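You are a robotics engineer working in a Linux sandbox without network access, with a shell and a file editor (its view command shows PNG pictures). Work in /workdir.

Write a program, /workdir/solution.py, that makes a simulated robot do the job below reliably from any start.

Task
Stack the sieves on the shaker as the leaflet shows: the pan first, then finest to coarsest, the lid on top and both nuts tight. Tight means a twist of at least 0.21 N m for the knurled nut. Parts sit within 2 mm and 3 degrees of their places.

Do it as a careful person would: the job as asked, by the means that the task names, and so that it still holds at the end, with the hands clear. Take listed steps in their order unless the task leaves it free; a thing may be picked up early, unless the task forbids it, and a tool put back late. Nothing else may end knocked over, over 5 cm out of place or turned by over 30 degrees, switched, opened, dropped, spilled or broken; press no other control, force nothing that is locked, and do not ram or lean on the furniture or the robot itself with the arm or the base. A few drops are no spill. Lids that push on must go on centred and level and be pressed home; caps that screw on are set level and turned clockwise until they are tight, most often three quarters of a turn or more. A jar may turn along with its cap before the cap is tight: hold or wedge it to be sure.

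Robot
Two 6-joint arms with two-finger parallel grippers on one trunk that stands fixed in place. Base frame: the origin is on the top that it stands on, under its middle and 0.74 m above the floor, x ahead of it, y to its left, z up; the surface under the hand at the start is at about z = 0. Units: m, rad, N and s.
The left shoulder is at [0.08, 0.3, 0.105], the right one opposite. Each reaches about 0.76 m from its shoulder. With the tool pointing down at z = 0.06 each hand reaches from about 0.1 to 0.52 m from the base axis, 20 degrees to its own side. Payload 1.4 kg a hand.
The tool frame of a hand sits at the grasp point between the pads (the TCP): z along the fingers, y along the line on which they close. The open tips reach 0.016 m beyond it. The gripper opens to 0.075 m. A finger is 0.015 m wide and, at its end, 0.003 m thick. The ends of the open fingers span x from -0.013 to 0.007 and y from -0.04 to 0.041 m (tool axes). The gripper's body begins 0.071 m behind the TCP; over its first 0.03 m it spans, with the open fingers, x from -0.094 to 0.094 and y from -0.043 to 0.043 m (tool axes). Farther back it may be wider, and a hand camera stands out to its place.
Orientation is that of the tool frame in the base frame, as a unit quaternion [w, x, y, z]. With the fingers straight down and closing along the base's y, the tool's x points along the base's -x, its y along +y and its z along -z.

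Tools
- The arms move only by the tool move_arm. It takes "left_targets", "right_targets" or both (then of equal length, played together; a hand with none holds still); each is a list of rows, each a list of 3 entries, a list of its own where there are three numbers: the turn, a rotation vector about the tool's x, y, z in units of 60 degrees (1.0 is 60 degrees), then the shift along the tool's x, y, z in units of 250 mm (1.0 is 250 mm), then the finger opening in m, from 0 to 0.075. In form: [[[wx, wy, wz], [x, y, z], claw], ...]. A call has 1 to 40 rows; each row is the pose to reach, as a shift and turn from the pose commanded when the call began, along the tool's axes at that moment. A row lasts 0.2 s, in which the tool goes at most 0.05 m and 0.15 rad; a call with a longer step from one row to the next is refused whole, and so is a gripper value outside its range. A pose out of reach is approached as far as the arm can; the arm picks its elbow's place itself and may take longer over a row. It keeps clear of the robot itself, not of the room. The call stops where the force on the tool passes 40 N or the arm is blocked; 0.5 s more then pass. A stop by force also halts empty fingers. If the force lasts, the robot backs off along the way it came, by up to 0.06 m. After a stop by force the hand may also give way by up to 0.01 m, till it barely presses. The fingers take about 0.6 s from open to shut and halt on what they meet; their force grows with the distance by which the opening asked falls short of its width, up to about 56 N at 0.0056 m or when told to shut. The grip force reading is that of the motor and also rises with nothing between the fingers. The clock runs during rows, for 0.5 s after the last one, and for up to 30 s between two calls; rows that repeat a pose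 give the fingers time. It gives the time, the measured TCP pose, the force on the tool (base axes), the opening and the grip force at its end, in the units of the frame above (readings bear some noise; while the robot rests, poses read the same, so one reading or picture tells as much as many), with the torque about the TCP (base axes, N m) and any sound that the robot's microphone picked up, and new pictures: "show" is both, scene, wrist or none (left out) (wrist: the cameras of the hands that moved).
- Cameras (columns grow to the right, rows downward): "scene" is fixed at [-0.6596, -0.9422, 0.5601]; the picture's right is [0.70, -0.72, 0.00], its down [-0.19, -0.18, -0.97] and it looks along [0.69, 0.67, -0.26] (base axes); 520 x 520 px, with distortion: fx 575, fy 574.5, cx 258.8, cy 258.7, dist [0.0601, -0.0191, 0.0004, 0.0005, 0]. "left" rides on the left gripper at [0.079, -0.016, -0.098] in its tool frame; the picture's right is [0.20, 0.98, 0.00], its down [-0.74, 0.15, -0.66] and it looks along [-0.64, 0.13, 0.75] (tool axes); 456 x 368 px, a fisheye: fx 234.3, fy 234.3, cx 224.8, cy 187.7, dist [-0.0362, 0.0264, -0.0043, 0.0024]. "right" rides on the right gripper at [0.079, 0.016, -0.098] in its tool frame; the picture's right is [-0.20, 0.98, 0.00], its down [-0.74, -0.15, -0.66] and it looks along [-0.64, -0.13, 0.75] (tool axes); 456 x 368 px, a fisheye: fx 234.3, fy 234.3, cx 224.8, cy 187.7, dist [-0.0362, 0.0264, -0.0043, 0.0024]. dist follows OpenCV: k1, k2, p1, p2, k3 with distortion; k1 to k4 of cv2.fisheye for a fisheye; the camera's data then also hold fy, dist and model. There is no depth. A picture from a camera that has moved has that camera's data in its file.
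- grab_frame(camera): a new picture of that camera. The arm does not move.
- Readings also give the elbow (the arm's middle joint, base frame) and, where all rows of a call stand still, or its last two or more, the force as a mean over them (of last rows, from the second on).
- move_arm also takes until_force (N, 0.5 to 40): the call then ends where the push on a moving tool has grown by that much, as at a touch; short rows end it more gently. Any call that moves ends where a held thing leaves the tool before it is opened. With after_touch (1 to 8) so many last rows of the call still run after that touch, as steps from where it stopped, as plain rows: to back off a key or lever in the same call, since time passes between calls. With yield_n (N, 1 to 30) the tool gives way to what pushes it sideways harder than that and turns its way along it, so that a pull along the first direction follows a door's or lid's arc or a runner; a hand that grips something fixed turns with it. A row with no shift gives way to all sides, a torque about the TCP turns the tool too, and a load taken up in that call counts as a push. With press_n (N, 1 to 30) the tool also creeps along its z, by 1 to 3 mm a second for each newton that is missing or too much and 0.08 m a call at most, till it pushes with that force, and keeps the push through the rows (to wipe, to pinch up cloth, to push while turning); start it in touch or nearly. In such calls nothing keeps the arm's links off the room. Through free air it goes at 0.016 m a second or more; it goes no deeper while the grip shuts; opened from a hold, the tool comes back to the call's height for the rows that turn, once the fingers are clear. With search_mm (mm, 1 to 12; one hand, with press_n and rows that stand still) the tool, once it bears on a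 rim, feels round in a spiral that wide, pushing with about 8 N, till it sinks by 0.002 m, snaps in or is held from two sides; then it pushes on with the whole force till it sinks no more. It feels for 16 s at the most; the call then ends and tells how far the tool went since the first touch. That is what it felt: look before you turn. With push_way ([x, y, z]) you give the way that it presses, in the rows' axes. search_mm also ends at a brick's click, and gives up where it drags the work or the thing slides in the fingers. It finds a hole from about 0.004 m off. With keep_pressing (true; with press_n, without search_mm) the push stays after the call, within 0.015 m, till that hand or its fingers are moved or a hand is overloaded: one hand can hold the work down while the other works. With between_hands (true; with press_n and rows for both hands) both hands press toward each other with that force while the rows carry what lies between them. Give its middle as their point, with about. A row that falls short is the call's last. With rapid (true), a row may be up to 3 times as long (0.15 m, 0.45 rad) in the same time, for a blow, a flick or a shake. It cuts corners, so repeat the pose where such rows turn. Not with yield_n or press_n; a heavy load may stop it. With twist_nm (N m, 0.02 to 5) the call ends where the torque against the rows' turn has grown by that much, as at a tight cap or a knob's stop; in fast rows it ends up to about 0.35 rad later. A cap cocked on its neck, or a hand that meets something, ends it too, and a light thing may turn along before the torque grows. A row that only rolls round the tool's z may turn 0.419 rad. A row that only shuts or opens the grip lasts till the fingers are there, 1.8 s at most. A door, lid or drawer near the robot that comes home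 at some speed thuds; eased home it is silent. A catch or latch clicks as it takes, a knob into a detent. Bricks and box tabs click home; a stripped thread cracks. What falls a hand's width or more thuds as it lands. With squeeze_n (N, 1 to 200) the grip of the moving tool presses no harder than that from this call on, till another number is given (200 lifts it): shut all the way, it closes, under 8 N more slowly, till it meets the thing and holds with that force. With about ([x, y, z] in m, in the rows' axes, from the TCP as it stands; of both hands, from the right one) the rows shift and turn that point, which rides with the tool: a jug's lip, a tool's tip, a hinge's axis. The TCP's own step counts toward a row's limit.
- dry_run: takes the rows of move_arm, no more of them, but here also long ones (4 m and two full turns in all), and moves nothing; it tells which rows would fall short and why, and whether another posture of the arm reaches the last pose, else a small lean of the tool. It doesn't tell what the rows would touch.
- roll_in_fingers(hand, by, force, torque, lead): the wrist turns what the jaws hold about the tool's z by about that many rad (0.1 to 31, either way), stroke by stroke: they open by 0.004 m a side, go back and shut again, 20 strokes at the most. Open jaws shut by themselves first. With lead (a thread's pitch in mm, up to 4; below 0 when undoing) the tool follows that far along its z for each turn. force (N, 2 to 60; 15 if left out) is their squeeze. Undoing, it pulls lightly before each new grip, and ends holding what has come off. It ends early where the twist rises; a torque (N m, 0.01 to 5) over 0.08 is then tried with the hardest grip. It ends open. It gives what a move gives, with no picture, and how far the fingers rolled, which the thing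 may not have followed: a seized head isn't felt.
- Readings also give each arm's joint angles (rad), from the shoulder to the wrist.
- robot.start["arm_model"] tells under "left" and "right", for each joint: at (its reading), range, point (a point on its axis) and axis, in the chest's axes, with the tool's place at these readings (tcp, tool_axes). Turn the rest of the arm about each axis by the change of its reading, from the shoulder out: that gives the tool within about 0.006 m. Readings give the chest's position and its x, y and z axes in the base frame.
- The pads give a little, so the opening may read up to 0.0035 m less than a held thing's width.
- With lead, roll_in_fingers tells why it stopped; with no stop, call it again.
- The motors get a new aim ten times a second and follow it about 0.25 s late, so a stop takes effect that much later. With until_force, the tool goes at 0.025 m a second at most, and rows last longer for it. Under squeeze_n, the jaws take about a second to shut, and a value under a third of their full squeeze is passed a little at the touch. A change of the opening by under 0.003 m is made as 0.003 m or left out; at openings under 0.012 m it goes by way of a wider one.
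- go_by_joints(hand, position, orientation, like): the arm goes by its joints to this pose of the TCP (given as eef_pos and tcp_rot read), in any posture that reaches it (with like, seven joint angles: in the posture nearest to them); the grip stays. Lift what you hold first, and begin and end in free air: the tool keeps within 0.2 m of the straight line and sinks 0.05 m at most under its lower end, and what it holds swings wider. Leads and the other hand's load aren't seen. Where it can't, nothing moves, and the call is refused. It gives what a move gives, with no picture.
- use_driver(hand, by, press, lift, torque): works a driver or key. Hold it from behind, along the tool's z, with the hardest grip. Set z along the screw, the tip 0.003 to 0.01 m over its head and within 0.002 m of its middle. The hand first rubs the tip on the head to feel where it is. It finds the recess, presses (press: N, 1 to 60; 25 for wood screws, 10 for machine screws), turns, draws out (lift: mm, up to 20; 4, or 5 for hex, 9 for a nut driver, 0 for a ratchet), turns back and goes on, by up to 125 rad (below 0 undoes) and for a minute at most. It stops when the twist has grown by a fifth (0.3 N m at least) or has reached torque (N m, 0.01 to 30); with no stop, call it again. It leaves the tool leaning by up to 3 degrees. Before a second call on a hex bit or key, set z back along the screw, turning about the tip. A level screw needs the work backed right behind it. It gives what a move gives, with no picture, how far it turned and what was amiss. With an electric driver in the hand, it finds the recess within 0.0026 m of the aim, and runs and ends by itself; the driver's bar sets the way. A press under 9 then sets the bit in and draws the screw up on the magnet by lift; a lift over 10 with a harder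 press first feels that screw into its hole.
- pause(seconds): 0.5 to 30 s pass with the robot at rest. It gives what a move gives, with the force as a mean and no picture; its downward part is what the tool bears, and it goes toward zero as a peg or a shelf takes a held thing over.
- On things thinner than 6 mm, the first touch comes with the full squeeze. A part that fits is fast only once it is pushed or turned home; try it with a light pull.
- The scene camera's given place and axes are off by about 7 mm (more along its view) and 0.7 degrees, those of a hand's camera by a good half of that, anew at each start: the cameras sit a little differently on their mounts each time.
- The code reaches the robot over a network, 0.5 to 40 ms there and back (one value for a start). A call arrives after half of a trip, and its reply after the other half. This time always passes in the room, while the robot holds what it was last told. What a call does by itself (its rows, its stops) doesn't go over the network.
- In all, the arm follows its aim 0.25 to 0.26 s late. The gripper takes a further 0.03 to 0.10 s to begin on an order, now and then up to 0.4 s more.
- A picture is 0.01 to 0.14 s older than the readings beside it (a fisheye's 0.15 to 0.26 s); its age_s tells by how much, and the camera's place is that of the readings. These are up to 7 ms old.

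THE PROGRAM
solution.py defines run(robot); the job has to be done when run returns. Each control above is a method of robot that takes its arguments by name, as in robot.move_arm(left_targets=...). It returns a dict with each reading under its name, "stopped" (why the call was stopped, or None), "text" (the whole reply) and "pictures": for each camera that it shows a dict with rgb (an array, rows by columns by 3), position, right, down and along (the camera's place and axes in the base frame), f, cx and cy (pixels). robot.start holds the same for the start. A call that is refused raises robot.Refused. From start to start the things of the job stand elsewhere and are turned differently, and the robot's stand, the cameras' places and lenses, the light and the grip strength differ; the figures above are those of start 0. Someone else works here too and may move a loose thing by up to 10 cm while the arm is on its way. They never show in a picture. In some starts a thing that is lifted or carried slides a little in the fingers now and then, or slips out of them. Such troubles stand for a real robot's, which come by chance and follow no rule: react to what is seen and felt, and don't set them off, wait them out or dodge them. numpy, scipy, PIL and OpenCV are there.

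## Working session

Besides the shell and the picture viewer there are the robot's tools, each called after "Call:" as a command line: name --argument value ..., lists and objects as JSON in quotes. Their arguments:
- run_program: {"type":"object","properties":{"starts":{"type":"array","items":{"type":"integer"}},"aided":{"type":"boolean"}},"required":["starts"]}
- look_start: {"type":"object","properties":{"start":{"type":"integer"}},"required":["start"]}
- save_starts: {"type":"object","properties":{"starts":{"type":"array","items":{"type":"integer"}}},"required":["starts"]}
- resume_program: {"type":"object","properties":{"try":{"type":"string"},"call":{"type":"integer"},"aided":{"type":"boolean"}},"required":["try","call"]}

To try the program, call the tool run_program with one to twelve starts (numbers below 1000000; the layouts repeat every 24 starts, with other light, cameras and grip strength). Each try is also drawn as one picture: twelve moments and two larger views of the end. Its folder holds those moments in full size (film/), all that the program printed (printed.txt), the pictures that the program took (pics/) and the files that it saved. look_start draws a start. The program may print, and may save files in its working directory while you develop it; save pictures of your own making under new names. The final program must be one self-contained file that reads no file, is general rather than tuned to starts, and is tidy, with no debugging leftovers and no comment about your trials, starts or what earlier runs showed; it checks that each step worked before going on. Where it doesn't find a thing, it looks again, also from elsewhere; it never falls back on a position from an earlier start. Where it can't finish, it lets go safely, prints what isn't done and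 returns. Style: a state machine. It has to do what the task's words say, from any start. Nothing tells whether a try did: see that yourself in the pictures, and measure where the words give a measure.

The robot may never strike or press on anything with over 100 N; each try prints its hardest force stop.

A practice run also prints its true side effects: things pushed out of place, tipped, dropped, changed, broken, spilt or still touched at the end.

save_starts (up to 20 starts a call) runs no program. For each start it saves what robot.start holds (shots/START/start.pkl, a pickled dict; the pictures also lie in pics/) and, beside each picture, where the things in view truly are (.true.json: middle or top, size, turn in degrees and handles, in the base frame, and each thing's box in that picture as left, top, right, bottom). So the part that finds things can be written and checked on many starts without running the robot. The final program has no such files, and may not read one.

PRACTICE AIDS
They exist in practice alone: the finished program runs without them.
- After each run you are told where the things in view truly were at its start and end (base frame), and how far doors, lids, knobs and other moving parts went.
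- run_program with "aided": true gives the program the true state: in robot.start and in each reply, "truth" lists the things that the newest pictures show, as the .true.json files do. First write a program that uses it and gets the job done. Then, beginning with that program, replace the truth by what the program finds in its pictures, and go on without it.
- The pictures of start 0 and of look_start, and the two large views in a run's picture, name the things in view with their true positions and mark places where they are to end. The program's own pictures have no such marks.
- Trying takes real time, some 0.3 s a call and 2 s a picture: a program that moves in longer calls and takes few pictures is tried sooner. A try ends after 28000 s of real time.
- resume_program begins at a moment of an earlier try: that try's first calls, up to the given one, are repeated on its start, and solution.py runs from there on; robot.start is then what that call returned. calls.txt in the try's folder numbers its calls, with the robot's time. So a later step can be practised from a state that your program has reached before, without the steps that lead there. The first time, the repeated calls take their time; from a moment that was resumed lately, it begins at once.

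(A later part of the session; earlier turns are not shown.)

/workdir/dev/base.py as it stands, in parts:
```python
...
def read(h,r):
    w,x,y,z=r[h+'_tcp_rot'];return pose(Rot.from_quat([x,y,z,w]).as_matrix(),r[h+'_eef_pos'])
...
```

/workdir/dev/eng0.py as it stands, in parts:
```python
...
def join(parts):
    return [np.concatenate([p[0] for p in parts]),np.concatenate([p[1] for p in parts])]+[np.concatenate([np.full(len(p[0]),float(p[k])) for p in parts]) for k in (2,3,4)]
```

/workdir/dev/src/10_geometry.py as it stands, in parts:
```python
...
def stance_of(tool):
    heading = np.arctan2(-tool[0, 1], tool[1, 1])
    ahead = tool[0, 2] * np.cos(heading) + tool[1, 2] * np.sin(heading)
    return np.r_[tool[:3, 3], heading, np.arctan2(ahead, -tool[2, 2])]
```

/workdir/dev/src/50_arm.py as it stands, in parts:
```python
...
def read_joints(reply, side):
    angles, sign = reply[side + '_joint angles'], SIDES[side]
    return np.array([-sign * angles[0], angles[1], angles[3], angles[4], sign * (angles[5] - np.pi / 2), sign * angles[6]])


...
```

```bash
cd /workdir; cat dev/logger.py dev/mkresume.py dev/x21.py dev/make.sh; ls runs | tail -12; ls runs/021_start15
```

```text
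# ---- development only
import pickle,copy,time,base64,zlib
np.set_printoptions(precision=4,suppress=True,linewidth=200)
TNAME={'sieve pan':'pan','clamp lid':'lid'};TRUTH=[None];TAG=[''];NOW=[0];JOB=[None];COUNT=[0];CALLS=[0];RESUME=[None]
def dump(f,e):
    with open(f,'ab') as h: pickle.dump(e,h)
def note(*a):
    with open('notes.txt','a') as f: print(f'{NOW[0]:6.1f}',*a,file=f)
class Counting:
    def __init__(s,r): s.r=r;s.start=r.start;s.Refused=r.Refused
    def __getattr__(s,n):
        f=getattr(s.r,n)
        def g(**k):
            CALLS[0]+=1
            try: return f(**k)
            except s.Refused as e: note('REFUSED',n,str(e)[:200]);raise
        return g
_look=Eyes.look
def look(self,side,gap,wanted=(),picture=None):
    truth=self.robot.start.get('truth')
    if picture is None:
        r=self.robot.grab_frame(camera=side);picture=r['pictures'][side];truth=r.get('truth');NOW[0]=r.get('t') or NOW[0]
    W=copy.deepcopy(self.world.__dict__)
    e=dict(side=side,gap=gap,wanted=list(wanted),truth=truth,t=NOW[0],world=W,eyes={k:copy.deepcopy(v) for k,v in self.__dict__.items() if k not in('robot','world')},tag=TAG[0],
           pic={k:(cv2.imencode('.png',v)[1].tobytes() if k=='rgb' else v) for k,v in picture.items()})
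    before=set(self.lost);fits=_look(self,side,gap,wanted,picture);job=JOB[0]
    e['fits']={n:dict(f.__dict__) for n,f in fits.items()};e['after']={n:self.world.pose(n) for n in self.world.known};e['lost']=set(self.lost);e['tool']=self.world.tool(side)
    dump('log.pkl',e);TRUTH[0]=truth;s=''
    if job and job.plan and job.plan.name in self.world.known:
        n=job.plan.name;P=self.world.pose(n);t=true_thing(n,P[:3,3])
        if TAG[0] in('line_up','lower','centre','let_go','inspect'): a,b,c=job.misfit(P);o=P[:2,3]-job.target()[:2,3];s+=f' | off {1000*o[0]:.1f},{1000*o[1]:.1f} aside {1000*a:.1f} up {1000*b:.1f} lean {np.degrees(c):.1f}'
        if t: s+=f" | true {np.array(t['centre'])} yaw {t['yaw']} tilt {t.get('tilt')}"
    note(f'look{COUNT[0]}',side[0],' '.join(f'{n[:3]}:{f.score:.2f}/{f.surprise:.0f}' for n,f in fits.items()),('LOST '+str(self.lost-before-set(UNNAMED))) if self.lost-before-set(UNNAMED) else '',s);COUNT[0]+=1
    return fits
Eyes.look=look
def true_thing(name,near):
    c=[t for t in TRUTH[0] or [] if TNAME.get(t['name'],t['name'])==('knurled nut' if name in NUTS else name)]
    return min(c,key=lambda t:length(np.array(t['centre'])-near)) if c else None
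_take=Arm.take_in
def take_in(self,reply):
    _take(self,reply);NOW[0]=reply.get('t') or NOW[0];TRUTH[0]=reply.get('truth') or TRUTH[0]
    dump('replies.pkl',dict({k:v for k,v in reply.items() if k!='pictures'},side=self.side,tag=TAG[0],command=self.command,tool=self.tool,call=CALLS[0]))
    if reply.get('stopped'): note('STOPPED',reply['stopped'])
    for line in reply['text'].split('\n'):
        if 'sound' in line or 'heard' in line or 'microphone' in line: note('SOUND',line)
Arm.take_in=take_in
def snapshot(job,state):
    bare=lambda o,*skip:{k:v for k,v in o.__dict__.items() if k not in('robot','world')+skip}
    return dict(call=CALLS[0],t=NOW[0],state=state,job=bare(job,'eyes','arms','arm','plan'),plan=job.plan and job.plan.__dict__,side=job.arm.side,world=job.world.__dict__,eyes=bare(job.eyes),
                arms={s:dict(bare(a),reply={k:v for k,v in a.reply.items() if k not in('pictures','truth','arm_model')}) for s,a in job.arms.items()})
def traced(name):
    f=getattr(Job,name)
    def g(self):
        JOB[0]=self;TAG[0]=name;p=self.plan
        if name!='turn_nut': dump('snaps.pkl',snapshot(self,name))
        note('>',name,f'#{CALLS[0]}',*((p.name,p.side,f'tilt {stance_of(p.grasp)[4]:.2f} h {p.heading:.2f}->{p.place_heading:.2f} ease {p.ease:.2f}',p.rod,p.spot) if name in('approach','reach_nut') else ()))
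        try: return f(self)
        except Exception as e: note('EXC',repr(e));raise
    g.__name__=name;setattr(Job,name,g)
def run(robot):
    for n in 'wake draw_back survey find choose approach take lift put_aside carry bring_over set_down line_up lower centre let_go inspect next_nut reach_nut turn_nut leave_nut review recover retreat finish'.split():
        if hasattr(Job,n): traced(n)
    robot=Counting(robot)
    if RESUME[0] is None: return Job(robot).run()
    S=pickle.loads(zlib.decompress(base64.b64decode(RESUME[0])));CALLS[0]=S['call'];NOW[0]=S['t'];TRUTH[0]=robot.start.get('truth')
    def no_init(self,robot,world): self.robot,self.world=robot,world
    Eyes.__init__=no_init
    start=robot.start
    robot.start=dict(S['arms'][S['side']]['reply'],**start)
    job=Job(robot);job.__dict__.update(S['job']);job.world.__dict__.update(S['world']);job.eyes.__dict__.update(S['eyes'])
    for s,a in job.arms.items(): a.__dict__.update(S['arms'][s])
    job.arm=job.arms[S['side']];job.plan=S['plan'] and Plan(**S['plan']);job.wake=getattr(job,S['state'])
    note('resumed',start.get('t'),S['t'],[(read_joints(robot.start,s)-job.world.joints[s]) for s in SIDES])
    job.run()
# mkresume.py run call [state] -> dev/resume.py
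import pickle,sys,base64,zlib
S=[]
with open(f'/workdir/runs/{sys.argv[1]}/snaps.pkl','rb') as f:
    while True:
        try: S.append(pickle.load(f))
        except EOFError: break
c=[s for s in S if s['call']==int(sys.argv[2]) and (len(sys.argv)<4 or s['state']==sys.argv[3])][0]
print(c['call'],c['t'],c['state'])
open('/workdir/dev/resume.py','w').write('RESUME[0]=%r\n'%base64.b64encode(zlib.compress(pickle.dumps(c))))
def turn_nut(self):
    plan,arm=self.plan,self.arm;TAG[0]='turn';over=0
    axis=self.world.pose(plan.name);total=0;sq=10;z0=axis[2,3]
    for k in range(44):
        axis[2,3]=max(z0-total/(2*np.pi)*.00125,z0-.0075)
        tools=holding(axis,np.linspace(plan.heading,plan.place_heading,15),plan.grasp)
        arm.grip(0,sq);h0=stance_of(arm.tool)[3];g=arm.gap;e0=step_between(tools[0],arm.tool)[:3]*1000
        st=arm.follow(tools);h1=stance_of(arm.tool)[3];total+=h0-h1;r=arm.reply;t=true_thing(plan.name,axis[:3,3]);e1=step_between(tools[-1],arm.tool)[:3]*1000
        lid=true_thing('lid',axis[:3,3])
        note(k,sq,f'gap {g} {arm.gap} gf',r[arm.side+'_grasp_force'],f'turned {np.degrees(h0-h1):.1f} lag {np.degrees(h1-plan.place_heading):.1f}',e0.round(1),e1.round(1),r[arm.side+'_ft_torque'],r[arm.side+'_wrist_force'],st,t and (t['centre'][2],t['yaw']),lid and (lid['centre'],lid['tilt']))
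        arm.grip(.045)
        if t and t['centre'][2]<.2352:
            over+=1;sq=[10,10,10,10,10,10,15,20,25,30,40][min(over,10)]
            if over>8+2*len(self.tight): break
        arm.follow(tools[::-1])
        if k%8==0: self.world.loosen(plan.name,[0,0,.002,0,0,0]);self.look();note('est z',self.world.pose(plan.name)[2,3],axis[2,3])
    arm.move(rise(.04)@arm.tool);self.world.loosen(plan.name,[0,0,.002,0,0,0]);self.look();note('est z',self.world.pose(plan.name)[2,3]);self.tight.add(plan.name)
    return self.next_nut
Job.turn_nut=turn_nut
MOST_SETBACKS=8
#!/bin/sh
# make.sh [extra files]: concatenate the modules into solution.py
cd /workdir; cat dev/src/*.py "$@" > solution.py; python -m py_compile solution.py && wc -l solution.py
018_start8
019_start0
019_start1
019_start15
019_start16
020_start0
021_start0
021_start1
021_start12
021_start15
021_start16
021_start21
calls.txt
film
film.png
log.pkl
notes.txt
pics
printed.txt
replies.pkl
snaps.pkl
solution.py
```

```bash
cd /workdir; cat runs/021_start15/printed.txt; grep -n -v "^ *[0-9.]* look" runs/021_start15/notes.txt | cut -c1-190 | head -220
```

```text
Setback in line_up: the pan could not be lined up.
Setback in line_up: the pan could not be lined up.
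Setback in line_up: stopped in row 3 (left hand): the arm was blocked; the commanded pose is now the measured one.
The pan is in its place.
The blue sieve is in its place.
The green sieve is in its place.
The yellow sieve is in its place.
Setback in carry: stopped in row 6 (left hand): the held thing left the tool; the commanded pose is now the measured one.
The red sieve is in its place.
The black sieve is in its place.
The lid is in its place.
The first nut is in its place.
Setback in carry: stopped in row 6 (left hand): the arm was blocked (forearm on something outside); the commanded pose is now the measured one.
Setback in carry: stopped in row 4 (left hand): the arm was blocked; the commanded pose is now the measured one.
Setback in carry: stopped in row 5 (left hand): the arm was blocked (forearm on something outside); the commanded pose is now the measured one.
Setback in carry: stopped in row 5 (left hand): the arm was blocked; the commanded pose is now the measured one.
Not done: the second nut is not in its place; the first nut is not tight; the second nut is not tight.
1:   0.0 > wake #0
4:  11.1 > draw_back #2
7:  23.4 > survey #9
8:  23.4 > choose #9
9:  23.4 > approach #9 pan left tilt 0.62 h -0.09->1.22 ease 1.00 0 None
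12:  33.3 > take #13
14:  51.1 > lift #18
16:  53.5 > carry #20
18:  64.3 > bring_over #24
19:  67.0 > line_up #25
27: 133.9 EXC Setback('the pan could not be lined up')
28: 133.9 > recover #50
29: 133.9 > lift #50
31: 133.9 > carry #51
32: 133.9 > bring_over #51
33: 136.5 > line_up #52
41: 202.7 EXC Setback('the pan could not be lined up')
42: 202.7 > recover #77
43: 202.7 > lift #77
45: 202.7 > carry #78
46: 202.7 > bring_over #78
47: 205.2 > line_up #79
49: 212.8 STOPPED stopped in row 3 (left hand): the arm was blocked; the commanded pose is now the measured one
50: 212.8 EXC Setback('stopped in row 3 (left hand): the arm was blocked; the commanded pose is now the measured one')
51: 212.8 > recover #83
52: 213.6 > lift #84
54: 215.1 > put_aside #86
55: 215.1 > carry #86
56: 222.3 > set_down #87
59: 231.4 > let_go #92
60: 237.4 > inspect #95
62: 237.4 > choose #96
63: 237.4 > approach #96 pan left tilt 0.62 h -1.92->1.13 ease 0.99 0 None
65: 240.1 > take #98
67: 255.8 > lift #103
69: 258.1 > carry #105
71: 272.6 > bring_over #109
72: 275.6 > line_up #110
75: 286.7 > lower #115
77: 293.8 > centre #119
78: 293.8 > let_go #119
79: 299.8 > inspect #122
81: 299.8 > choose #123
82: 299.8 > approach #123 blue sieve left tilt 0.62 h 1.92->-0.96 ease 0.82 0 None
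84: 304.8 > take #125
86: 321.7 > lift #130
88: 324.0 > carry #132
90: 338.4 > bring_over #136
91: 341.2 > line_up #137
95: 357.4 > lower #144
97: 364.7 > centre #148
98: 364.7 > let_go #148
99: 370.7 > inspect #151
101: 370.7 > choose #152
102: 370.7 > approach #152 green sieve left tilt 0.62 h 0.35->0.96 ease 0.80 0 None
104: 375.4 > take #154
106: 391.6 > lift #159
108: 394.0 > carry #161
110: 404.6 > bring_over #165
111: 407.3 > line_up #166
115: 418.8 > lower #172
117: 426.2 > centre #176
118: 426.2 > let_go #176
119: 432.3 > inspect #179
121: 432.3 > choose #180
122: 432.3 > find #180
124: 435.7 > choose #182
125: 435.7 > approach #182 yellow sieve left tilt 0.62 h 0.70->0.87 ease 0.80 0 None
127: 440.2 > take #184
129: 452.7 > lift #189
131: 455.0 > carry #191
133: 466.2 > bring_over #195
134: 468.9 > line_up #196
137: 475.8 > lower #200
139: 483.8 > centre #204
141: 489.4 > let_go #207
142: 495.4 > inspect #210
144: 495.4 > choose #211
145: 495.4 > approach #211 red sieve left tilt 0.62 h 0.70->0.70 ease 0.79 0 None
147: 500.2 > take #213
149: 512.8 > lift #218
151: 515.1 > carry #220
152: 517.7 STOPPED stopped in row 6 (left hand): the held thing left the tool; the commanded pose is now the measured one
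153: 517.7 EXC Setback('stopped in row 6 (left hand): the held thing left the tool; the commanded pose is now the measured one')
154: 517.7 > recover #221
155: 519.4 > retreat #223
157: 521.3 > choose #225
158: 521.3 > find #225
160: 526.1 > choose #227
161: 526.1 > approach #227 red sieve left tilt 0.62 h 0.70->0.70 ease 0.79 0 None
163: 530.0 > take #229
165: 542.4 > lift #234
167: 544.8 > carry #236
169: 556.1 > bring_over #240
170: 558.9 > line_up #241
174: 570.5 > lower #247
176: 578.1 > centre #251
177: 578.1 > let_go #251
178: 584.2 > inspect #254
180: 584.2 > choose #255
181: 584.2 > approach #255 black sieve left tilt 0.62 h -0.70->0.61 ease 0.79 0 None
183: 591.6 > take #257
185: 604.2 > lift #262
187: 606.5 > carry #264
189: 622.7 > bring_over #268
190: 625.5 > line_up #269
193: 636.9 > lower #274
195: 644.3 > centre #278
196: 644.3 > let_go #278
197: 650.4 > inspect #281
199: 650.4 > choose #282
200: 650.4 > approach #282 lid left tilt 0.84 h -0.17->0.00 ease 1.00 0 None
202: 655.6 > take #284
204: 668.7 > lift #289
206: 671.0 > carry #291
208: 683.1 > bring_over #295
209: 685.6 > line_up #296
212: 696.8 > lower #301
214: 710.4 > let_go #306
215: 716.6 > inspect #309
217: 716.6 > choose #310
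218: 716.6 > approach #310 first nut left tilt 0.70 h 0.61->0.26 ease 0.74 1 None
220: 725.5 > take #312
222: 738.8 > lift #317
224: 741.1 > carry #319
226: 752.1 > bring_over #323
227: 754.1 > line_up #324
230: 760.6 > lower #328
232: 769.4 > let_go #332
233: 775.5 > inspect #335
235: 775.5 > choose #336
236: 775.5 > approach #336 second nut left tilt -0.20 h 0.96->-2.36 ease 0.59 0 [0.26 0.16]
238: 783.8 > take #338
240: 797.2 > lift #343
242: 799.5 > carry #345
243: 801.7 STOPPED stopped in row 6 (left hand): the arm was blocked (forearm on something outside); the commanded pose is now the measured one
244: 801.7 EXC Setback('stopped in row 6 (left hand): the arm was blocked (forearm on something outside); the commanded pose is now the measured one')
245: 801.7 > recover #346
246: 802.5 > lift #347
248: 802.5 > carry #348
249: 804.5 STOPPED stopped in row 4 (left hand): the arm was blocked; the commanded pose is now the measured one
250: 804.5 EXC Setback('stopped in row 4 (left hand): the arm was blocked; the commanded pose is now the measured one')
251: 804.5 > recover #349
252: 805.2 > lift #350
254: 805.2 > carry #351
255: 807.3 STOPPED stopped in row 5 (left hand): the arm was blocked (forearm on something outside); the commanded pose is now the measured one
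256: 807.3 EXC Setback('stopped in row 5 (left hand): the arm was blocked (forearm on something outside); the commanded pose is now the measured one')
257: 807.3 > recover #352
258: 808.0 > lift #353
260: 808.0 > put_aside #354
261: 808.0 > carry #354
262: 809.7 STOPPED stopped in row 5 (left hand): the arm was blocked; the commanded pose is now the measured one
263: 809.7 EXC Setback('stopped in row 5 (left hand): the arm was blocked; the commanded pose is now the measured one')
264: 809.7 > recover #355
265: 810.4 > lift #356
267: 810.4 > put_aside #357
268: 810.4 > carry #357
269: 816.6 > set_down #358
272: 825.3 > let_go #363
273: 831.3 > inspect #366
275: 831.3 > choose #367
276: 831.3 > finish #367
```

```bash
cd /workdir; sed -n 315,330p runs/021_start0/calls.txt; sed -n 665,680p runs/021_start0/calls.txt; grep "#322\|#671\|#490" runs/021_start0/notes.txt
```

```text
315 703.1 s move_arm
316 707.2 s move_arm
317 709.7 s move_arm
318 709.8 s grab_frame
319 711.3 s move_arm
320 714.2 s move_arm
321 716.0 s move_arm
322 716.0 s grab_frame
323 720.8 s move_arm
324 720.8 s grab_frame
325 726.4 s move_arm
326 726.5 s grab_frame
327 731.5 s move_arm
328 736.0 s move_arm
329 738.0 s move_arm
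330 741.1 s move_arm
665 1520.5 s move_arm
666 1520.5 s grab_frame
667 1522.4 s move_arm
668 1525.6 s move_arm
669 1526.5 s move_arm
670 1528.4 s move_arm
671 1528.5 s grab_frame
672 1533.8 s move_arm
673 1533.8 s grab_frame
 716.0 > choose #322
 716.0 > next_nut #322
 716.0 > reach_nut #322 first nut right tilt 0.70 h 1.13->0.09 ease 0.61 0 None
1111.3 > next_nut #490
1111.3 > reach_nut #490 second nut left tilt 0.70 h -0.09->-1.13 ease 0.59 0 None
1528.4 > next_nut #671
1528.4 > finish #671
```

```bash
cd /workdir; sed -n 1,80p runs/021_start15/notes.txt | cut -c1-220; sed -n 232,276p runs/021_start15/notes.txt | cut -c1-220
```

```text
   0.0 > wake #0
   0.0 look0 l sha:0.82/1 lid:0.71/1 yel:0.83/0 bla:0.91/0  
   6.8 look1 r   
  11.1 > draw_back #2
  18.6 look2 l bla:0.75/0 sha:0.79/1 yel:0.86/0 lid:0.54/1 fir:0.87/0 sec:0.90/0 gre:0.87/1 blu:0.92/0 red:0.90/0  
  23.4 look3 r lid:0.51/5 pan:0.64/1  
  23.4 > survey #9
  23.4 > choose #9
  23.4 > approach #9 pan left tilt 0.62 h -0.09->1.22 ease 1.00 0 None
  29.9 look4 r    | true [ 0.237 -0.051  0.017] yaw 95.0 tilt 0
  33.3 look5 l pan:0.72/4 gre:0.77/2 sha:0.73/2 lid:0.57/1 fir:0.86/0 LOST {'black sieve'}  | true [ 0.237 -0.051  0.017] yaw 95.0 tilt 0
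  33.3 > take #13
  41.6 look6 l pan:0.69/2 gre:0.76/0 sha:0.72/1 rin:0.79/8 LOST {'lid'}  | true [ 0.237 -0.051  0.017] yaw 95.0 tilt 0
  51.1 > lift #18
  53.5 look7 l pan:0.67/2 gre:0.77/1 sha:0.73/2 fir:0.84/0   | true [ 0.235 -0.05   0.082] yaw 93.0 tilt 1
  53.5 > carry #20
  57.8 look8 l pan:0.70/1 blu:0.82/3 red:0.83/1 sec:0.91/1 sha:0.74/5   | true [0.299 0.306 0.094] yaw 168.0 tilt 1
  64.3 > bring_over #24
  67.0 > line_up #25
  67.0 look9 l pan:0.70/1 blu:0.86/0 red:0.83/0 sha:0.77/2 sec:0.90/0   | off -1.3,-0.8 aside 1.5 up 29.7 lean 0.1 | true [0.367 0.31  0.094] yaw 168.0 tilt 0
  78.3 look10 l pan:0.71/1 blu:0.85/1 red:0.85/1 sha:0.74/8 sec:0.89/1   | off 13.7,0.8 aside 13.7 up 25.2 lean 4.8 | true [0.38  0.312 0.09 ] yaw 169.0 tilt 5
  89.3 look11 l pan:0.71/0 blu:0.85/2 red:0.85/0 sha:0.74/5 sec:0.90/0   | off 13.8,1.3 aside 13.8 up 25.1 lean 4.9 | true [0.38  0.312 0.09 ] yaw 169.0 tilt 5
 100.5 look12 l pan:0.71/0 blu:0.84/1 red:0.84/0 sha:0.74/5 sec:0.89/0   | off 14.6,1.5 aside 14.7 up 25.4 lean 5.3 | true [0.381 0.313 0.09 ] yaw 169.0 tilt 5
 111.5 look13 l pan:0.69/0 blu:0.85/0 red:0.84/0 sha:0.74/5 sec:0.90/0   | off 14.9,0.9 aside 14.9 up 25.2 lean 5.4 | true [0.381 0.312 0.09 ] yaw 169.0 tilt 5
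 122.7 look14 l pan:0.72/0 blu:0.85/0 red:0.85/0 sha:0.74/2 sec:0.90/0   | off 14.0,0.9 aside 14.0 up 25.6 lean 5.1 | true [0.381 0.312 0.09 ] yaw 169.0 tilt 5
 133.9 look15 l pan:0.71/0 blu:0.86/0 red:0.84/0 sha:0.74/3 sec:0.90/0   | off 15.0,0.4 aside 14.9 up 25.7 lean 5.4 | true [0.382 0.311 0.09 ] yaw 169.0 tilt 5
 133.9 EXC Setback('the pan could not be lined up')
 133.9 > recover #50
 133.9 > lift #50
 133.9 look16 l pan:0.71/0 blu:0.85/0 red:0.84/0 sha:0.74/2 sec:0.90/0   | true [0.382 0.311 0.09 ] yaw 169.0 tilt 5
 133.9 > carry #51
 133.9 > bring_over #51
 136.5 > line_up #52
 136.5 look17 l pan:0.71/0 blu:0.85/1 red:0.85/0 sha:0.76/3 sec:0.90/1   | off -1.8,2.6 aside 3.1 up 26.6 lean 0.3 | true [0.366 0.313 0.091] yaw 169.0 tilt 1
 147.7 look18 l pan:0.73/0 blu:0.85/0 red:0.84/0 sha:0.76/1 sec:0.90/0   | off 13.3,-1.2 aside 13.3 up 25.2 lean 4.6 | true [0.38 0.31 0.09] yaw 168.0 tilt 4
 158.7 look19 l pan:0.72/0 blu:0.85/1 red:0.84/0 sha:0.74/2 sec:0.90/0   | off 15.1,-0.5 aside 15.0 up 25.2 lean 5.1 | true [0.382 0.31  0.09 ] yaw 169.0 tilt 5
 169.9 look20 l pan:0.71/0 blu:0.86/0 red:0.84/0 sha:0.74/1 sec:0.89/0   | off 14.6,-0.5 aside 14.6 up 25.4 lean 5.1 | true [0.381 0.311 0.09 ] yaw 169.0 tilt 5
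 180.8 look21 l pan:0.72/0 blu:0.86/0 red:0.84/0 sha:0.72/2 sec:0.89/0   | off 15.0,-0.2 aside 15.0 up 25.0 lean 5.0 | true [0.382 0.311 0.089] yaw 168.0 tilt 5
 191.8 look22 l pan:0.73/0 blu:0.85/0 red:0.84/0 sha:0.74/1 sec:0.89/0   | off 14.8,-0.0 aside 14.7 up 24.7 lean 5.0 | true [0.381 0.311 0.089] yaw 169.0 tilt 5
 202.7 look23 l pan:0.73/0 blu:0.86/0 red:0.85/0 sha:0.77/1 sec:0.90/0   | off 13.3,0.0 aside 13.3 up 24.2 lean 4.5 | true [0.38  0.311 0.088] yaw 169.0 tilt 4
 202.7 EXC Setback('the pan could not be lined up')
 202.7 > recover #77
 202.7 > lift #77
 202.7 look24 l pan:0.74/0 blu:0.86/0 red:0.85/0 sha:0.77/0 sec:0.90/0   | true [0.38  0.311 0.088] yaw 169.0 tilt 4
 202.7 > carry #78
 202.7 > bring_over #78
 205.2 > line_up #79
 205.2 look25 l pan:0.70/0 blu:0.85/0 red:0.84/0 sha:0.75/1 sec:0.90/0   | off -3.0,2.9 aside 4.2 up 25.5 lean 0.6 | true [0.366 0.314 0.089] yaw 169.0 tilt 1
 212.8 STOPPED stopped in row 3 (left hand): the arm was blocked; the commanded pose is now the measured one
 212.8 EXC Setback('stopped in row 3 (left hand): the arm was blocked; the commanded pose is now the measured one')
 212.8 > recover #83
 213.6 > lift #84
 215.1 look26 l pan:0.71/0 blu:0.85/0 red:0.83/0 sha:0.78/0 sec:0.92/0   | true [0.373 0.317 0.082] yaw 169.0 tilt 1
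 215.1 > put_aside #86
 215.1 > carry #86
 222.3 > set_down #87
 222.3 look27 l pan:0.55/1 gre:0.77/3   | true [0.141 0.119 0.087] yaw 9.0 tilt 1
 224.8 look28 l pan:0.57/0 gre:0.70/2 fir:0.88/1   | true [0.14 0.12 0.03] yaw 9.0 tilt 1
 231.4 > let_go #92
 237.4 > inspect #95
 237.4 look29 l pan:0.64/0 gre:0.77/1   | off 0.1,0.3 aside 0.3 up 0.0 lean 0.6 | true [0.14  0.12  0.017] yaw 9.0 tilt 0
 237.4 > choose #96
 237.4 > approach #96 pan left tilt 0.62 h -1.92->1.13 ease 0.99 0 None
 240.1 look30 l pan:0.61/1 gre:0.81/1 rin:0.69/2   | true [0.14  0.12  0.017] yaw 9.0 tilt 0
 240.1 > take #98
 247.7 look31 l pan:0.57/1 gre:0.75/2   | true [0.14  0.12  0.017] yaw 9.0 tilt 0
 255.8 > lift #103
 258.1 look32 l pan:0.57/2 gre:0.81/0   | true [0.139 0.124 0.087] yaw 6.0 tilt 0
 258.1 > carry #105
 265.8 look33 l pan:0.65/4 blu:0.83/0 red:0.83/0 sec:0.92/1 sha:0.79/2   | true [0.297 0.307 0.09 ] yaw -179.0 tilt 3
 272.6 > bring_over #109
 275.6 > line_up #110
 275.6 look34 l pan:0.71/1 blu:0.86/0 red:0.86/0 sha:0.75/1 sec:0.90/0   | off -0.1,-0.3 aside 0.4 up 30.3 lean 0.7 | true [0.368 0.31  0.094] yaw -178.0 tilt 1
 286.7 look35 l pan:0.73/0 blu:0.86/0 red:0.85/0 sha:0.74/1 sec:0.89/0   | off 1.2,-0.3 aside 1.2 up 14.2 lean 1.5 | true [0.369 0.31  0.078] yaw -178.0 tilt 1
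 286.7 > lower #115
 293.8 look36 l pan:0.80/0 blu:0.86/0 red:0.85/0 sec:0.92/0 sha:0.82/0   | off 0.2,0.3 aside 0.3 up 0.0 lean 0.2 | true [0.368 0.31  0.064] yaw -178.0 tilt 0
 293.8 > centre #119
 293.8 > let_go #119
 299.8 > inspect #122
 299.8 look37 l pan:0.78/1 blu:0.86/0 red:0.85/0 sha:0.82/2 sec:0.91/0 yel:0.81/0   | off 0.7,1.1 aside 1.3 up -1.2 lean 0.2 | true [0.368 0.31  0.064] yaw -178.0 tilt 0
 769.4 > let_go #332
 775.5 > inspect #335
 775.5 look103 l lid:0.67/0 fir:0.80/0   | off 0.2,-0.1 aside 0.2 up -0.3 lean 0.1 | true [0.368 0.38  0.242] yaw 161.0 tilt 0
 775.5 > choose #336
 775.5 > approach #336 second nut left tilt -0.20 h 0.96->-2.36 ease 0.59 0 [0.26 0.16]
 783.8 look104 l blu:0.91/0 sec:0.87/2 gre:0.90/0 yel:0.92/1 sha:0.93/0   | true [0.175 0.312 0.008] yaw 168.0 tilt 0
 783.8 > take #338
 790.7 look105 l sec:0.80/1 blu:0.91/0 sha:0.95/0   | true [0.175 0.312 0.008] yaw 168.0 tilt 0
 797.2 > lift #343
 799.5 look106 l sec:0.51/1 blu:0.91/1 gre:0.90/1 yel:0.92/1 sha:0.92/2   | true [0.174 0.312 0.077] yaw 168.0 tilt 0
 799.5 > carry #345
 801.7 STOPPED stopped in row 6 (left hand): the arm was blocked (forearm on something outside); the commanded pose is now the measured one
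 801.7 EXC Setback('stopped in row 6 (left hand): the arm was blocked (forearm on something outside); the commanded pose is now the measured one')
 801.7 > recover #346
 802.5 > lift #347
 802.5 look107 l sec:0.50/1   | true [0.167 0.274 0.088] yaw 156.0 tilt 1
 802.5 > carry #348
 804.5 STOPPED stopped in row 4 (left hand): the arm was blocked; the commanded pose is now the measured one
 804.5 EXC Setback('stopped in row 4 (left hand): the arm was blocked; the commanded pose is now the measured one')
 804.5 > recover #349
 805.2 > lift #350
 805.2 look108 l sec:0.50/0 yel:0.86/1 sha:0.79/2 gre:0.78/0 blu:0.82/0   | true [0.161 0.27  0.093] yaw 151.0 tilt 2
 805.2 > carry #351
 807.3 STOPPED stopped in row 5 (left hand): the arm was blocked (forearm on something outside); the commanded pose is now the measured one
 807.3 EXC Setback('stopped in row 5 (left hand): the arm was blocked (forearm on something outside); the commanded pose is now the measured one')
 807.3 > recover #352
 808.0 > lift #353
 808.0 look109 l sec:0.48/0   | true [0.15  0.264 0.1  ] yaw 140.0 tilt 4
 808.0 > put_aside #354
 808.0 > carry #354
 809.7 STOPPED stopped in row 5 (left hand): the arm was blocked; the commanded pose is now the measured one
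 809.7 EXC Setback('stopped in row 5 (left hand): the arm was blocked; the commanded pose is now the measured one')
 809.7 > recover #355
 810.4 > lift #356
 810.4 look110 l sec:0.50/0   | true [0.153 0.259 0.103] yaw 132.0 tilt 3
 810.4 > put_aside #357
 810.4 > carry #357
 816.6 > set_down #358
 816.6 look111 l sec:0.58/0   | true [0.258 0.159 0.075] yaw -22.0 tilt 8
 818.9 look112 l sec:0.57/0   | true [0.26  0.158 0.022] yaw -22.0 tilt 8
 825.3 > let_go #363
 831.3 > inspect #366
 831.3 look113 l sec:0.84/3   | off -1.2,-0.5 aside 1.3 up 1.8 lean 1.0 | true [0.258 0.157 0.008] yaw -22.0 tilt 0
 831.3 > choose #367
 831.3 > finish #367
```

View /workdir/runs/021_start15/film.png

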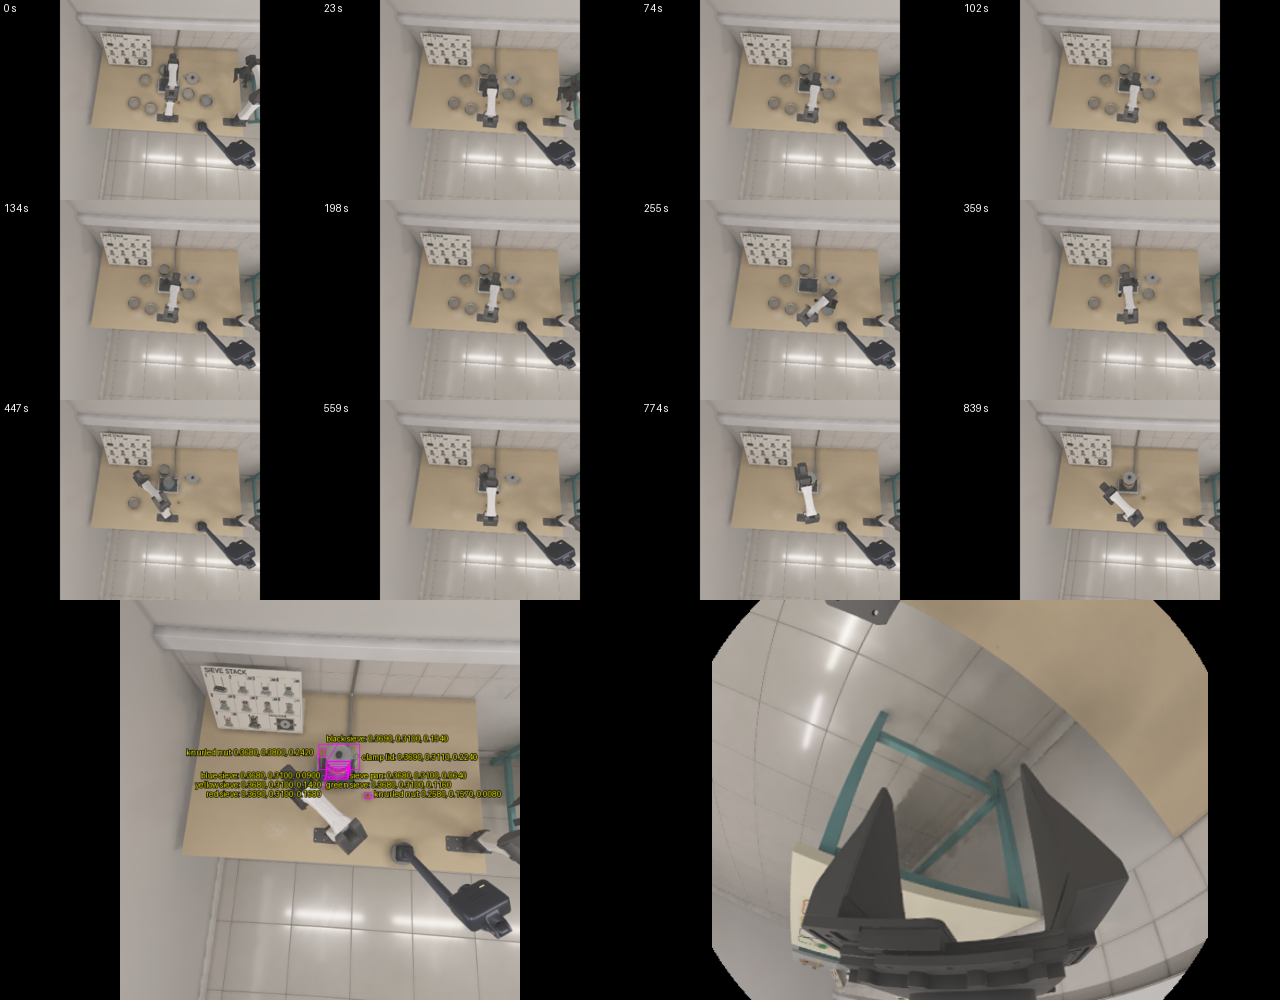

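```bash
cd /workdir; cat dev/replay.py | head -40; cat > dev/t44.py <<'E'
import pickle,sys,numpy as np
src=''.join(open(f'/workdir/dev/src/{f}').read() for f in sorted(__import__('os').listdir('/workdir/dev/src')))
exec(src)
np.set_printoptions(precision=3,suppress=True,linewidth=200)
def load(p):
    S=[]
    with open(p,'rb') as f:
        while True:
            try: S.append(pickle.load(f))
            except EOFError: return S
R=load(f'/workdir/runs/{sys.argv[1]}/replies.pkl')
for r in R:
    if int(sys.argv[2])<=r['call']<=int(sys.argv[3]):
        s=r['side'];q=read_joints(r,s)
        print(r['call'],r['tag'],r['t'],'q',np.degrees(q).round(1),'cmd_prev',np.degrees(r['command']).round(1),stance_of(r['tool']),r[s+'_wrist_force'],r[s+'_ft_torque'],r['stopped'] and r['stopped'][:60])
E
python dev/t44.py 021_start15 20 34;  python dev/t44.py 021_start15 79 86; python dev/t44.py 021_start15 105 117; python dev/t44.py 021_start15 336 360
```

```text
exec(open('/workdir/dev/lib.py').read())
import copy
def entries(path):
    out=[]
    with open(path,'rb') as f:
        while True:
            try: out.append(pickle.load(f))
            except EOFError: return out
def picture(e):
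    p=dict(e['pic']);p['rgb']=cv2.imdecode(np.frombuffer(p['rgb'],np.uint8),1);return p
def restore(e):
    w=World.__new__(World);w.__dict__.update(copy.deepcopy(e['world']))
    y=Eyes.__new__(Eyes);y.__dict__.update(copy.deepcopy(e['eyes']));y.world=w;y.robot=None
    if not hasattr(y,'levels'): y.levels={s:(y.gains[s],levelling_blur(picture(e))) for s in SIDES}
    return w,y
def view_of(e,w,y):
    side=e['side'];v=View(picture(e),*y.levels[side]);v.mask_hand(w.mount(side),e['gap'])
    balls=arm_balls(other(side),w.joints[other(side)]);v.mask_balls(carry(inverse(w.camera(side)),balls[:,:3]),balls[:,3]);y.place_blockers(v,side);return v
21 carry 57.8 q [-10.8 -22.3 128.3  69.   34.5  81.4] cmd_prev [-67.1   4.5 104.8  51.   30.4  59.8] [0.253 0.321 0.107 1.218 0.624] [0.4, -0.2, -0.6] [-0.03, 0.12, -0.02] None
23 carry 59.8 q [-10.1 -22.1 128.4  68.6  34.6  80.8] cmd_prev [-10.9 -22.4 129.2  67.5  35.7  81.5] [0.252 0.322 0.106 1.219 0.622] [1.2, -0.6, -1.5] [-0.01, 0.07, 0.01] None
24 carry 64.3 q [-10.  -22.3 128.7  68.6  34.8  80.8] cmd_prev [ -9.7 -22.2 129.1  67.   36.1  80.5] [0.251 0.323 0.106 1.221 0.624] [-0.5, 0.6, -1.5] [0.03, 0.06, -0.01] None
25 bring_over 67.0 q [ -7.3  -7.2 117.5  62.8  34.7  77.3] cmd_prev [-10.1 -22.6 128.2  67.9  35.5  81.1] [0.32  0.323 0.107 1.219 0.63 ] [-2.5, -0.4, -2.8] [0.07, 0.11, 0.0] None
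27 line_up 69.2 q [ -7.3  -8.2 120.1  57.   34.7  77.4] cmd_prev [ -6.8  -6.8 116.1  60.8  34.5  77.1] [0.332 0.321 0.102 1.218 0.647] [0.6, -1.4, -0.6] [0.1, 0.08, 0.02] None
28 line_up 73.8 q [ -7.1  -8.4 120.7  56.2  34.6  77.5] cmd_prev [ -6.7  -8.3 122.1  55.8  34.5  77.6] [0.333 0.322 0.1   1.222 0.648] [-0.2, -0.2, -1.1] [0.01, 0.05, -0.01] None
29 line_up 78.3 q [ -6.8  -8.3 121.1  55.7  34.5  77.2] cmd_prev [ -7.1  -8.  121.2  56.7  35.1  77.7] [0.332 0.323 0.098 1.222 0.647] [-0.2, -0.2, -0.7] [-0.01, -0.01, 0.04] None
31 line_up 80.3 q [ -6.8  -8.3 121.1  55.9  34.6  77.4] cmd_prev [ -7.1  -7.3 122.   57.8  35.1  77.6] [0.332 0.324 0.099 1.232 0.649] [0.8, 2.1, 1.5] [-0.01, -0.03, -0.01] None
32 line_up 84.8 q [ -6.8  -8.3 121.   56.   34.6  77.5] cmd_prev [ -8.   -6.  123.5  60.2  35.8  78.2] [0.333 0.324 0.099 1.234 0.649] [-0.7, 0.0, 0.0] [-0.03, -0.03, 0.01] None
33 line_up 89.3 q [ -6.8  -8.3 121.1  55.8  34.6  77.3] cmd_prev [ -7.6  -6.6 122.6  59.3  35.2  77.7] [0.333 0.324 0.099 1.23  0.649] [-1.1, 2.0, -0.6] [-0.02, -0.07, 0.01] None
79 bring_over 205.2 q [ -6.8  -6.4 117.5  63.3  34.4  77.2] cmd_prev [ -7.6  -5.3 123.4  59.4  34.9  76.7] [0.32  0.325 0.104 1.228 0.626] [-2.3, 2.7, 0.5] [-0.02, 0.01, -0.01] None
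81 line_up 207.2 q [ -6.5  -8.  121.   55.5  34.4  75.5] cmd_prev [ -8.5  -3.8 118.1  65.7  35.7  78. ] [0.333 0.326 0.098 1.21  0.651] [-0.1, -0.3, 0.2] [0.02, 0.01, -0.01] None
82 line_up 211.7 q [ -6.4  -7.9 121.2  55.2  34.1  75.5] cmd_prev [ -6.6  -5.8 124.1  58.1  34.5  75.4] [0.334 0.325 0.097 1.21  0.646] [-0.1, 1.5, 0.8] [-0.01, -0.03, -0.01] None
83 line_up 212.8 q [ -5.6  -7.  120.6  56.4  33.6  76.2] cmd_prev [ -7.   -5.1 123.2  59.   34.7  76. ] [0.332 0.328 0.094 1.233 0.631] [1.2, 0.3, -1.3] [0.02, 0.04, 0.03] stopped in row 3 (left hand): the arm was blocked; the comma
84 recover 213.6 q [ -5.6  -6.9 120.6  56.5  33.7  76.2] cmd_prev [ -6.2  -5.  122.5  57.9  34.2  76.7] [0.331 0.328 0.094 1.233 0.632] [0.5, 0.9, 0.1] [0.02, -0.01, 0.03] None
85 lift 215.1 q [ -5.6  -6.7 119.9  58.5  33.7  76.3] cmd_prev [ -6.2  -5.  122.5  57.9  34.2  76.7] [0.326 0.328 0.095 1.235 0.625] [-1.5, 0.8, -2.6] [0.07, -0.05, -0.02] None
106 carry 265.8 q [ -7.9 -24.5 130.1  65.4  32.1  72.5] cmd_prev [-40.9 -19.4 125.9  59.6 -33.2 -62. ] [0.252 0.326 0.104 1.13  0.606] [-1.8, 0.7, -3.0] [-0.02, 0.05, 0.0] None
108 carry 268.1 q [ -4.6 -24.2 128.9  65.6  29.2  69.7] cmd_prev [ -7.3 -24.4 128.4  65.4  33.5  73.2] [0.252 0.329 0.106 1.132 0.56 ] [-0.9, -0.3, -3.5] [0.07, 0.05, -0.02] None
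109 carry 272.6 q [ -4.3 -24.  128.8  65.6  28.8  69.3] cmd_prev [ -4.1 -23.8 127.1  65.7  28.6  69.3] [0.252 0.328 0.106 1.131 0.554] [0.2, -0.3, -2.2] [0.0, 0.12, -0.01] None
110 bring_over 275.6 q [ -3.4  -8.4 117.4  60.3  28.8  68.6] cmd_prev [ -4.5 -24.3 128.   64.8  29.2  69.9] [0.324 0.327 0.109 1.137 0.561] [-2.2, -0.7, -4.2] [0.05, 0.11, 0.03] None
112 line_up 277.7 q [ -3.4  -8.3 121.1  55.5  28.8  68.6] cmd_prev [ -2.9  -7.9 115.7  58.5  28.7  68.2] [0.325 0.327 0.092 1.138 0.567] [-0.3, -0.8, -0.3] [0.06, 0.08, -0.01] None
113 line_up 282.2 q [ -3.4  -8.4 121.1  55.6  28.5  68.5] cmd_prev [ -2.9  -8.5 121.6  53.7  28.3  68.1] [0.325 0.326 0.093 1.136 0.562] [-0.8, 1.1, -1.7] [0.05, 0.11, 0.0] None
114 line_up 286.7 q [ -3.2  -8.4 121.4  55.5  28.5  68.2] cmd_prev [ -3.3  -8.9 120.7  54.6  28.9  68.7] [0.324 0.327 0.091 1.134 0.561] [-0.5, 0.4, -2.1] [0.03, 0.08, -0.01] None
116 lower 288.7 q [ -3.3  -5.9 121.3  55.6  28.5  68.2] cmd_prev [ -3.1  -8.9 120.9  54.4  28.9  68.4] [0.324 0.326 0.081 1.133 0.546] [-1.2, -1.3, -2.4] [0.03, 0.11, 0.01] None
117 lower 291.2 q [ -3.1  -6.4 122.3  54.2  28.5  68.1] cmd_prev [ -3.1  -5.7 120.9  54.4  28.9  68.4] [0.324 0.328 0.079 1.136 0.551] [-0.2, -0.1, -0.9] [0.02, 0.09, 0.02] None
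337 approach 783.8 q [ 25.9 -15.3 129.2  77.8  -6.3  31.3] cmd_prev [14.2 -5.9 75.9 72.2  0.5  3.8] [ 0.178  0.318  0.09   0.955 -0.198] [0.1, -0.8, 0.4] [-0.01, -0.01, 0.01] None
339 take 786.2 q [ 25.8 -12.7 137.8  66.5  -6.5  31.6] cmd_prev [ 26.  -14.7 130.   76.8  -7.1  31.1] [ 0.179  0.318  0.046  0.958 -0.194] [0.0, -0.1, 0.8] [-0.03, 0.06, 0.0] None
340 take 790.7 q [ 26.1 -12.1 137.4  66.5  -6.6  31.5] cmd_prev [ 25.5 -11.9 138.4  65.8  -7.3  32.3] [ 0.18   0.319  0.046  0.962 -0.198] [-1.8, 0.5, -0.1] [0.0, -0.01, -0.01] None
342 take 795.6 q [ 25.6  -9.7 141.8  60.   -6.6  31.8] cmd_prev [ 25.8 -12.4 137.4  66.6  -6.6  31.7] [ 0.178  0.317  0.021  0.958 -0.2  ] [0.3, 0.4, -0.4] [-0.01, 0.0, 0.0] None
343 take 797.2 q [ 25.6  -9.7 141.8  60.   -6.6  31.8] cmd_prev [ 25.5  -9.9 141.7  60.   -6.7  31.9] [ 0.178  0.317  0.021  0.958 -0.2  ] [-0.2, 0.6, -0.6] [0.02, -0.01, 0.03] None
344 lift 799.5 q [ 25.7 -15.9 129.6  78.5  -6.6  31.9] cmd_prev [ 25.5  -9.9 141.7  60.   -6.7  31.9] [ 0.176  0.316  0.091  0.963 -0.204] [0.3, -1.1, -1.3] [0.01, -0.02, -0.01] None
346 carry 801.7 q [  8.9 -17.2 128.5  82.   -7.1  34.9] cmd_prev [ 25.5 -16.5 128.3  79.5  -6.7  31.9] [ 0.169  0.275  0.101  0.72  -0.223] [0.2, 0.7, -0.3] [-0.04, 0.1, -0.01] stopped in row 6 (left hand): the arm was blocked (forearm o
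347 recover 802.5 q [  9.7 -17.2 128.5  81.8  -7.1  34.9] cmd_prev [  8.9 -17.3 128.3  82.1  -7.2  34.8] [ 0.17   0.277  0.101  0.734 -0.221] [-0.3, 1.7, 1.0] [-0.03, -0.07, 0.03] None
349 carry 804.5 q [  7.1 -17.1 127.5  83.8  -7.   32.7] cmd_prev [  8.9 -17.3 128.3  82.1  -7.2  34.8] [ 0.164  0.273  0.107  0.651 -0.237] [-0.7, -0.2, -0.3] [0.03, 0.04, -0.04] stopped in row 4 (left hand): the arm was blocked; the comma
350 recover 805.2 q [  7.2 -17.2 127.6  83.8  -7.   32.7] cmd_prev [  7.1 -17.2 127.2  84.   -7.1  32.6] [ 0.163  0.273  0.107  0.654 -0.237] [0.1, 0.3, -1.1] [0.0, -0.01, -0.02] None
352 carry 807.3 q [  1.2 -16.  126.1  86.8  -6.4  28.1] cmd_prev [  7.1 -17.2 127.2  84.   -7.1  32.6] [ 0.154  0.267  0.114  0.466 -0.271] [-0.1, -0.5, 0.4] [-0.02, 0.05, 0.02] stopped in row 5 (left hand): the arm was blocked (forearm o
353 recover 808.0 q [  1.2 -16.  126.1  86.9  -6.4  28.1] cmd_prev [  1.2 -16.1 125.9  87.   -6.5  28. ] [ 0.153  0.267  0.114  0.466 -0.273] [-0.4, -0.8, -0.5] [-0.02, 0.0, 0.05] None
355 carry 809.7 q [ -3.2 -15.3 124.6  86.8  -6.3  24.3] cmd_prev [  1.2 -16.1 125.9  87.   -6.5  28. ] [ 0.156  0.262  0.117  0.326 -0.26 ] [0.2, 0.3, -0.5] [-0.09, 0.02, -0.01] stopped in row 5 (left hand): the arm was blocked; the comma
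356 recover 810.4 q [ -3.2 -15.4 124.6  86.8  -6.3  24.4] cmd_prev [ -3.2 -15.4 124.4  87.   -6.4  24.2] [ 0.156  0.262  0.117  0.328 -0.258] [-0.6, 0.3, 0.1] [0.03, -0.02, 0.02] None
358 carry 816.6 q [-46.1  -4.7 118.5  68.4   2.  -85.8] cmd_prev [ -3.2 -15.4 124.4  87.   -6.4  24.2] [ 0.258  0.159  0.089 -2.354 -0.049] [1.1, -0.1, 0.8] [0.01, 0.01, 0.03] None
360 set_down 818.9 q [-46.2  -1.4 128.2  54.7   2.2 -86.3] cmd_prev [-46.5  -5.5 119.2  67.6   1.6 -86.5] [ 0.259  0.158  0.034 -2.364 -0.051] [1.0, 0.0, -0.1] [0.01, 0.05, -0.05] None
```

```bash
cd /workdir; ls runs/021_start15/film; python - <<'E'
from PIL import Image
import glob
f=sorted(glob.glob('/workdir/runs/021_start15/film/*'))
im=Image.open(f[3]);print(im.size,f)
E
```

```text
00_0s.png
01_23s.png
02_74s.png
03_102s.png
04_134s.png
05_198s.png
06_255s.png
07_359s.png
08_447s.png
09_559s.png
10_774s.png
11_839s.png
(640, 400) ['/workdir/runs/021_start15/film/00_0s.png', '/workdir/runs/021_start15/film/01_23s.png', '/workdir/runs/021_start15/film/02_74s.png', '/workdir/runs/021_start15/film/03_102s.png', '/workdir/runs/021_start15/film/04_134s.png', '/workdir/runs/021_start15/film/05_198s.png', '/workdir/runs/021_start15/film/06_255s.png', '/workdir/runs/021_start15/film/07_359s.png', '/workdir/runs/021_start15/film/08_447s.png', '/workdir/runs/021_start15/film/09_559s.png', '/workdir/runs/021_start15/film/10_774s.png', '/workdir/runs/021_start15/film/11_839s.png']
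```

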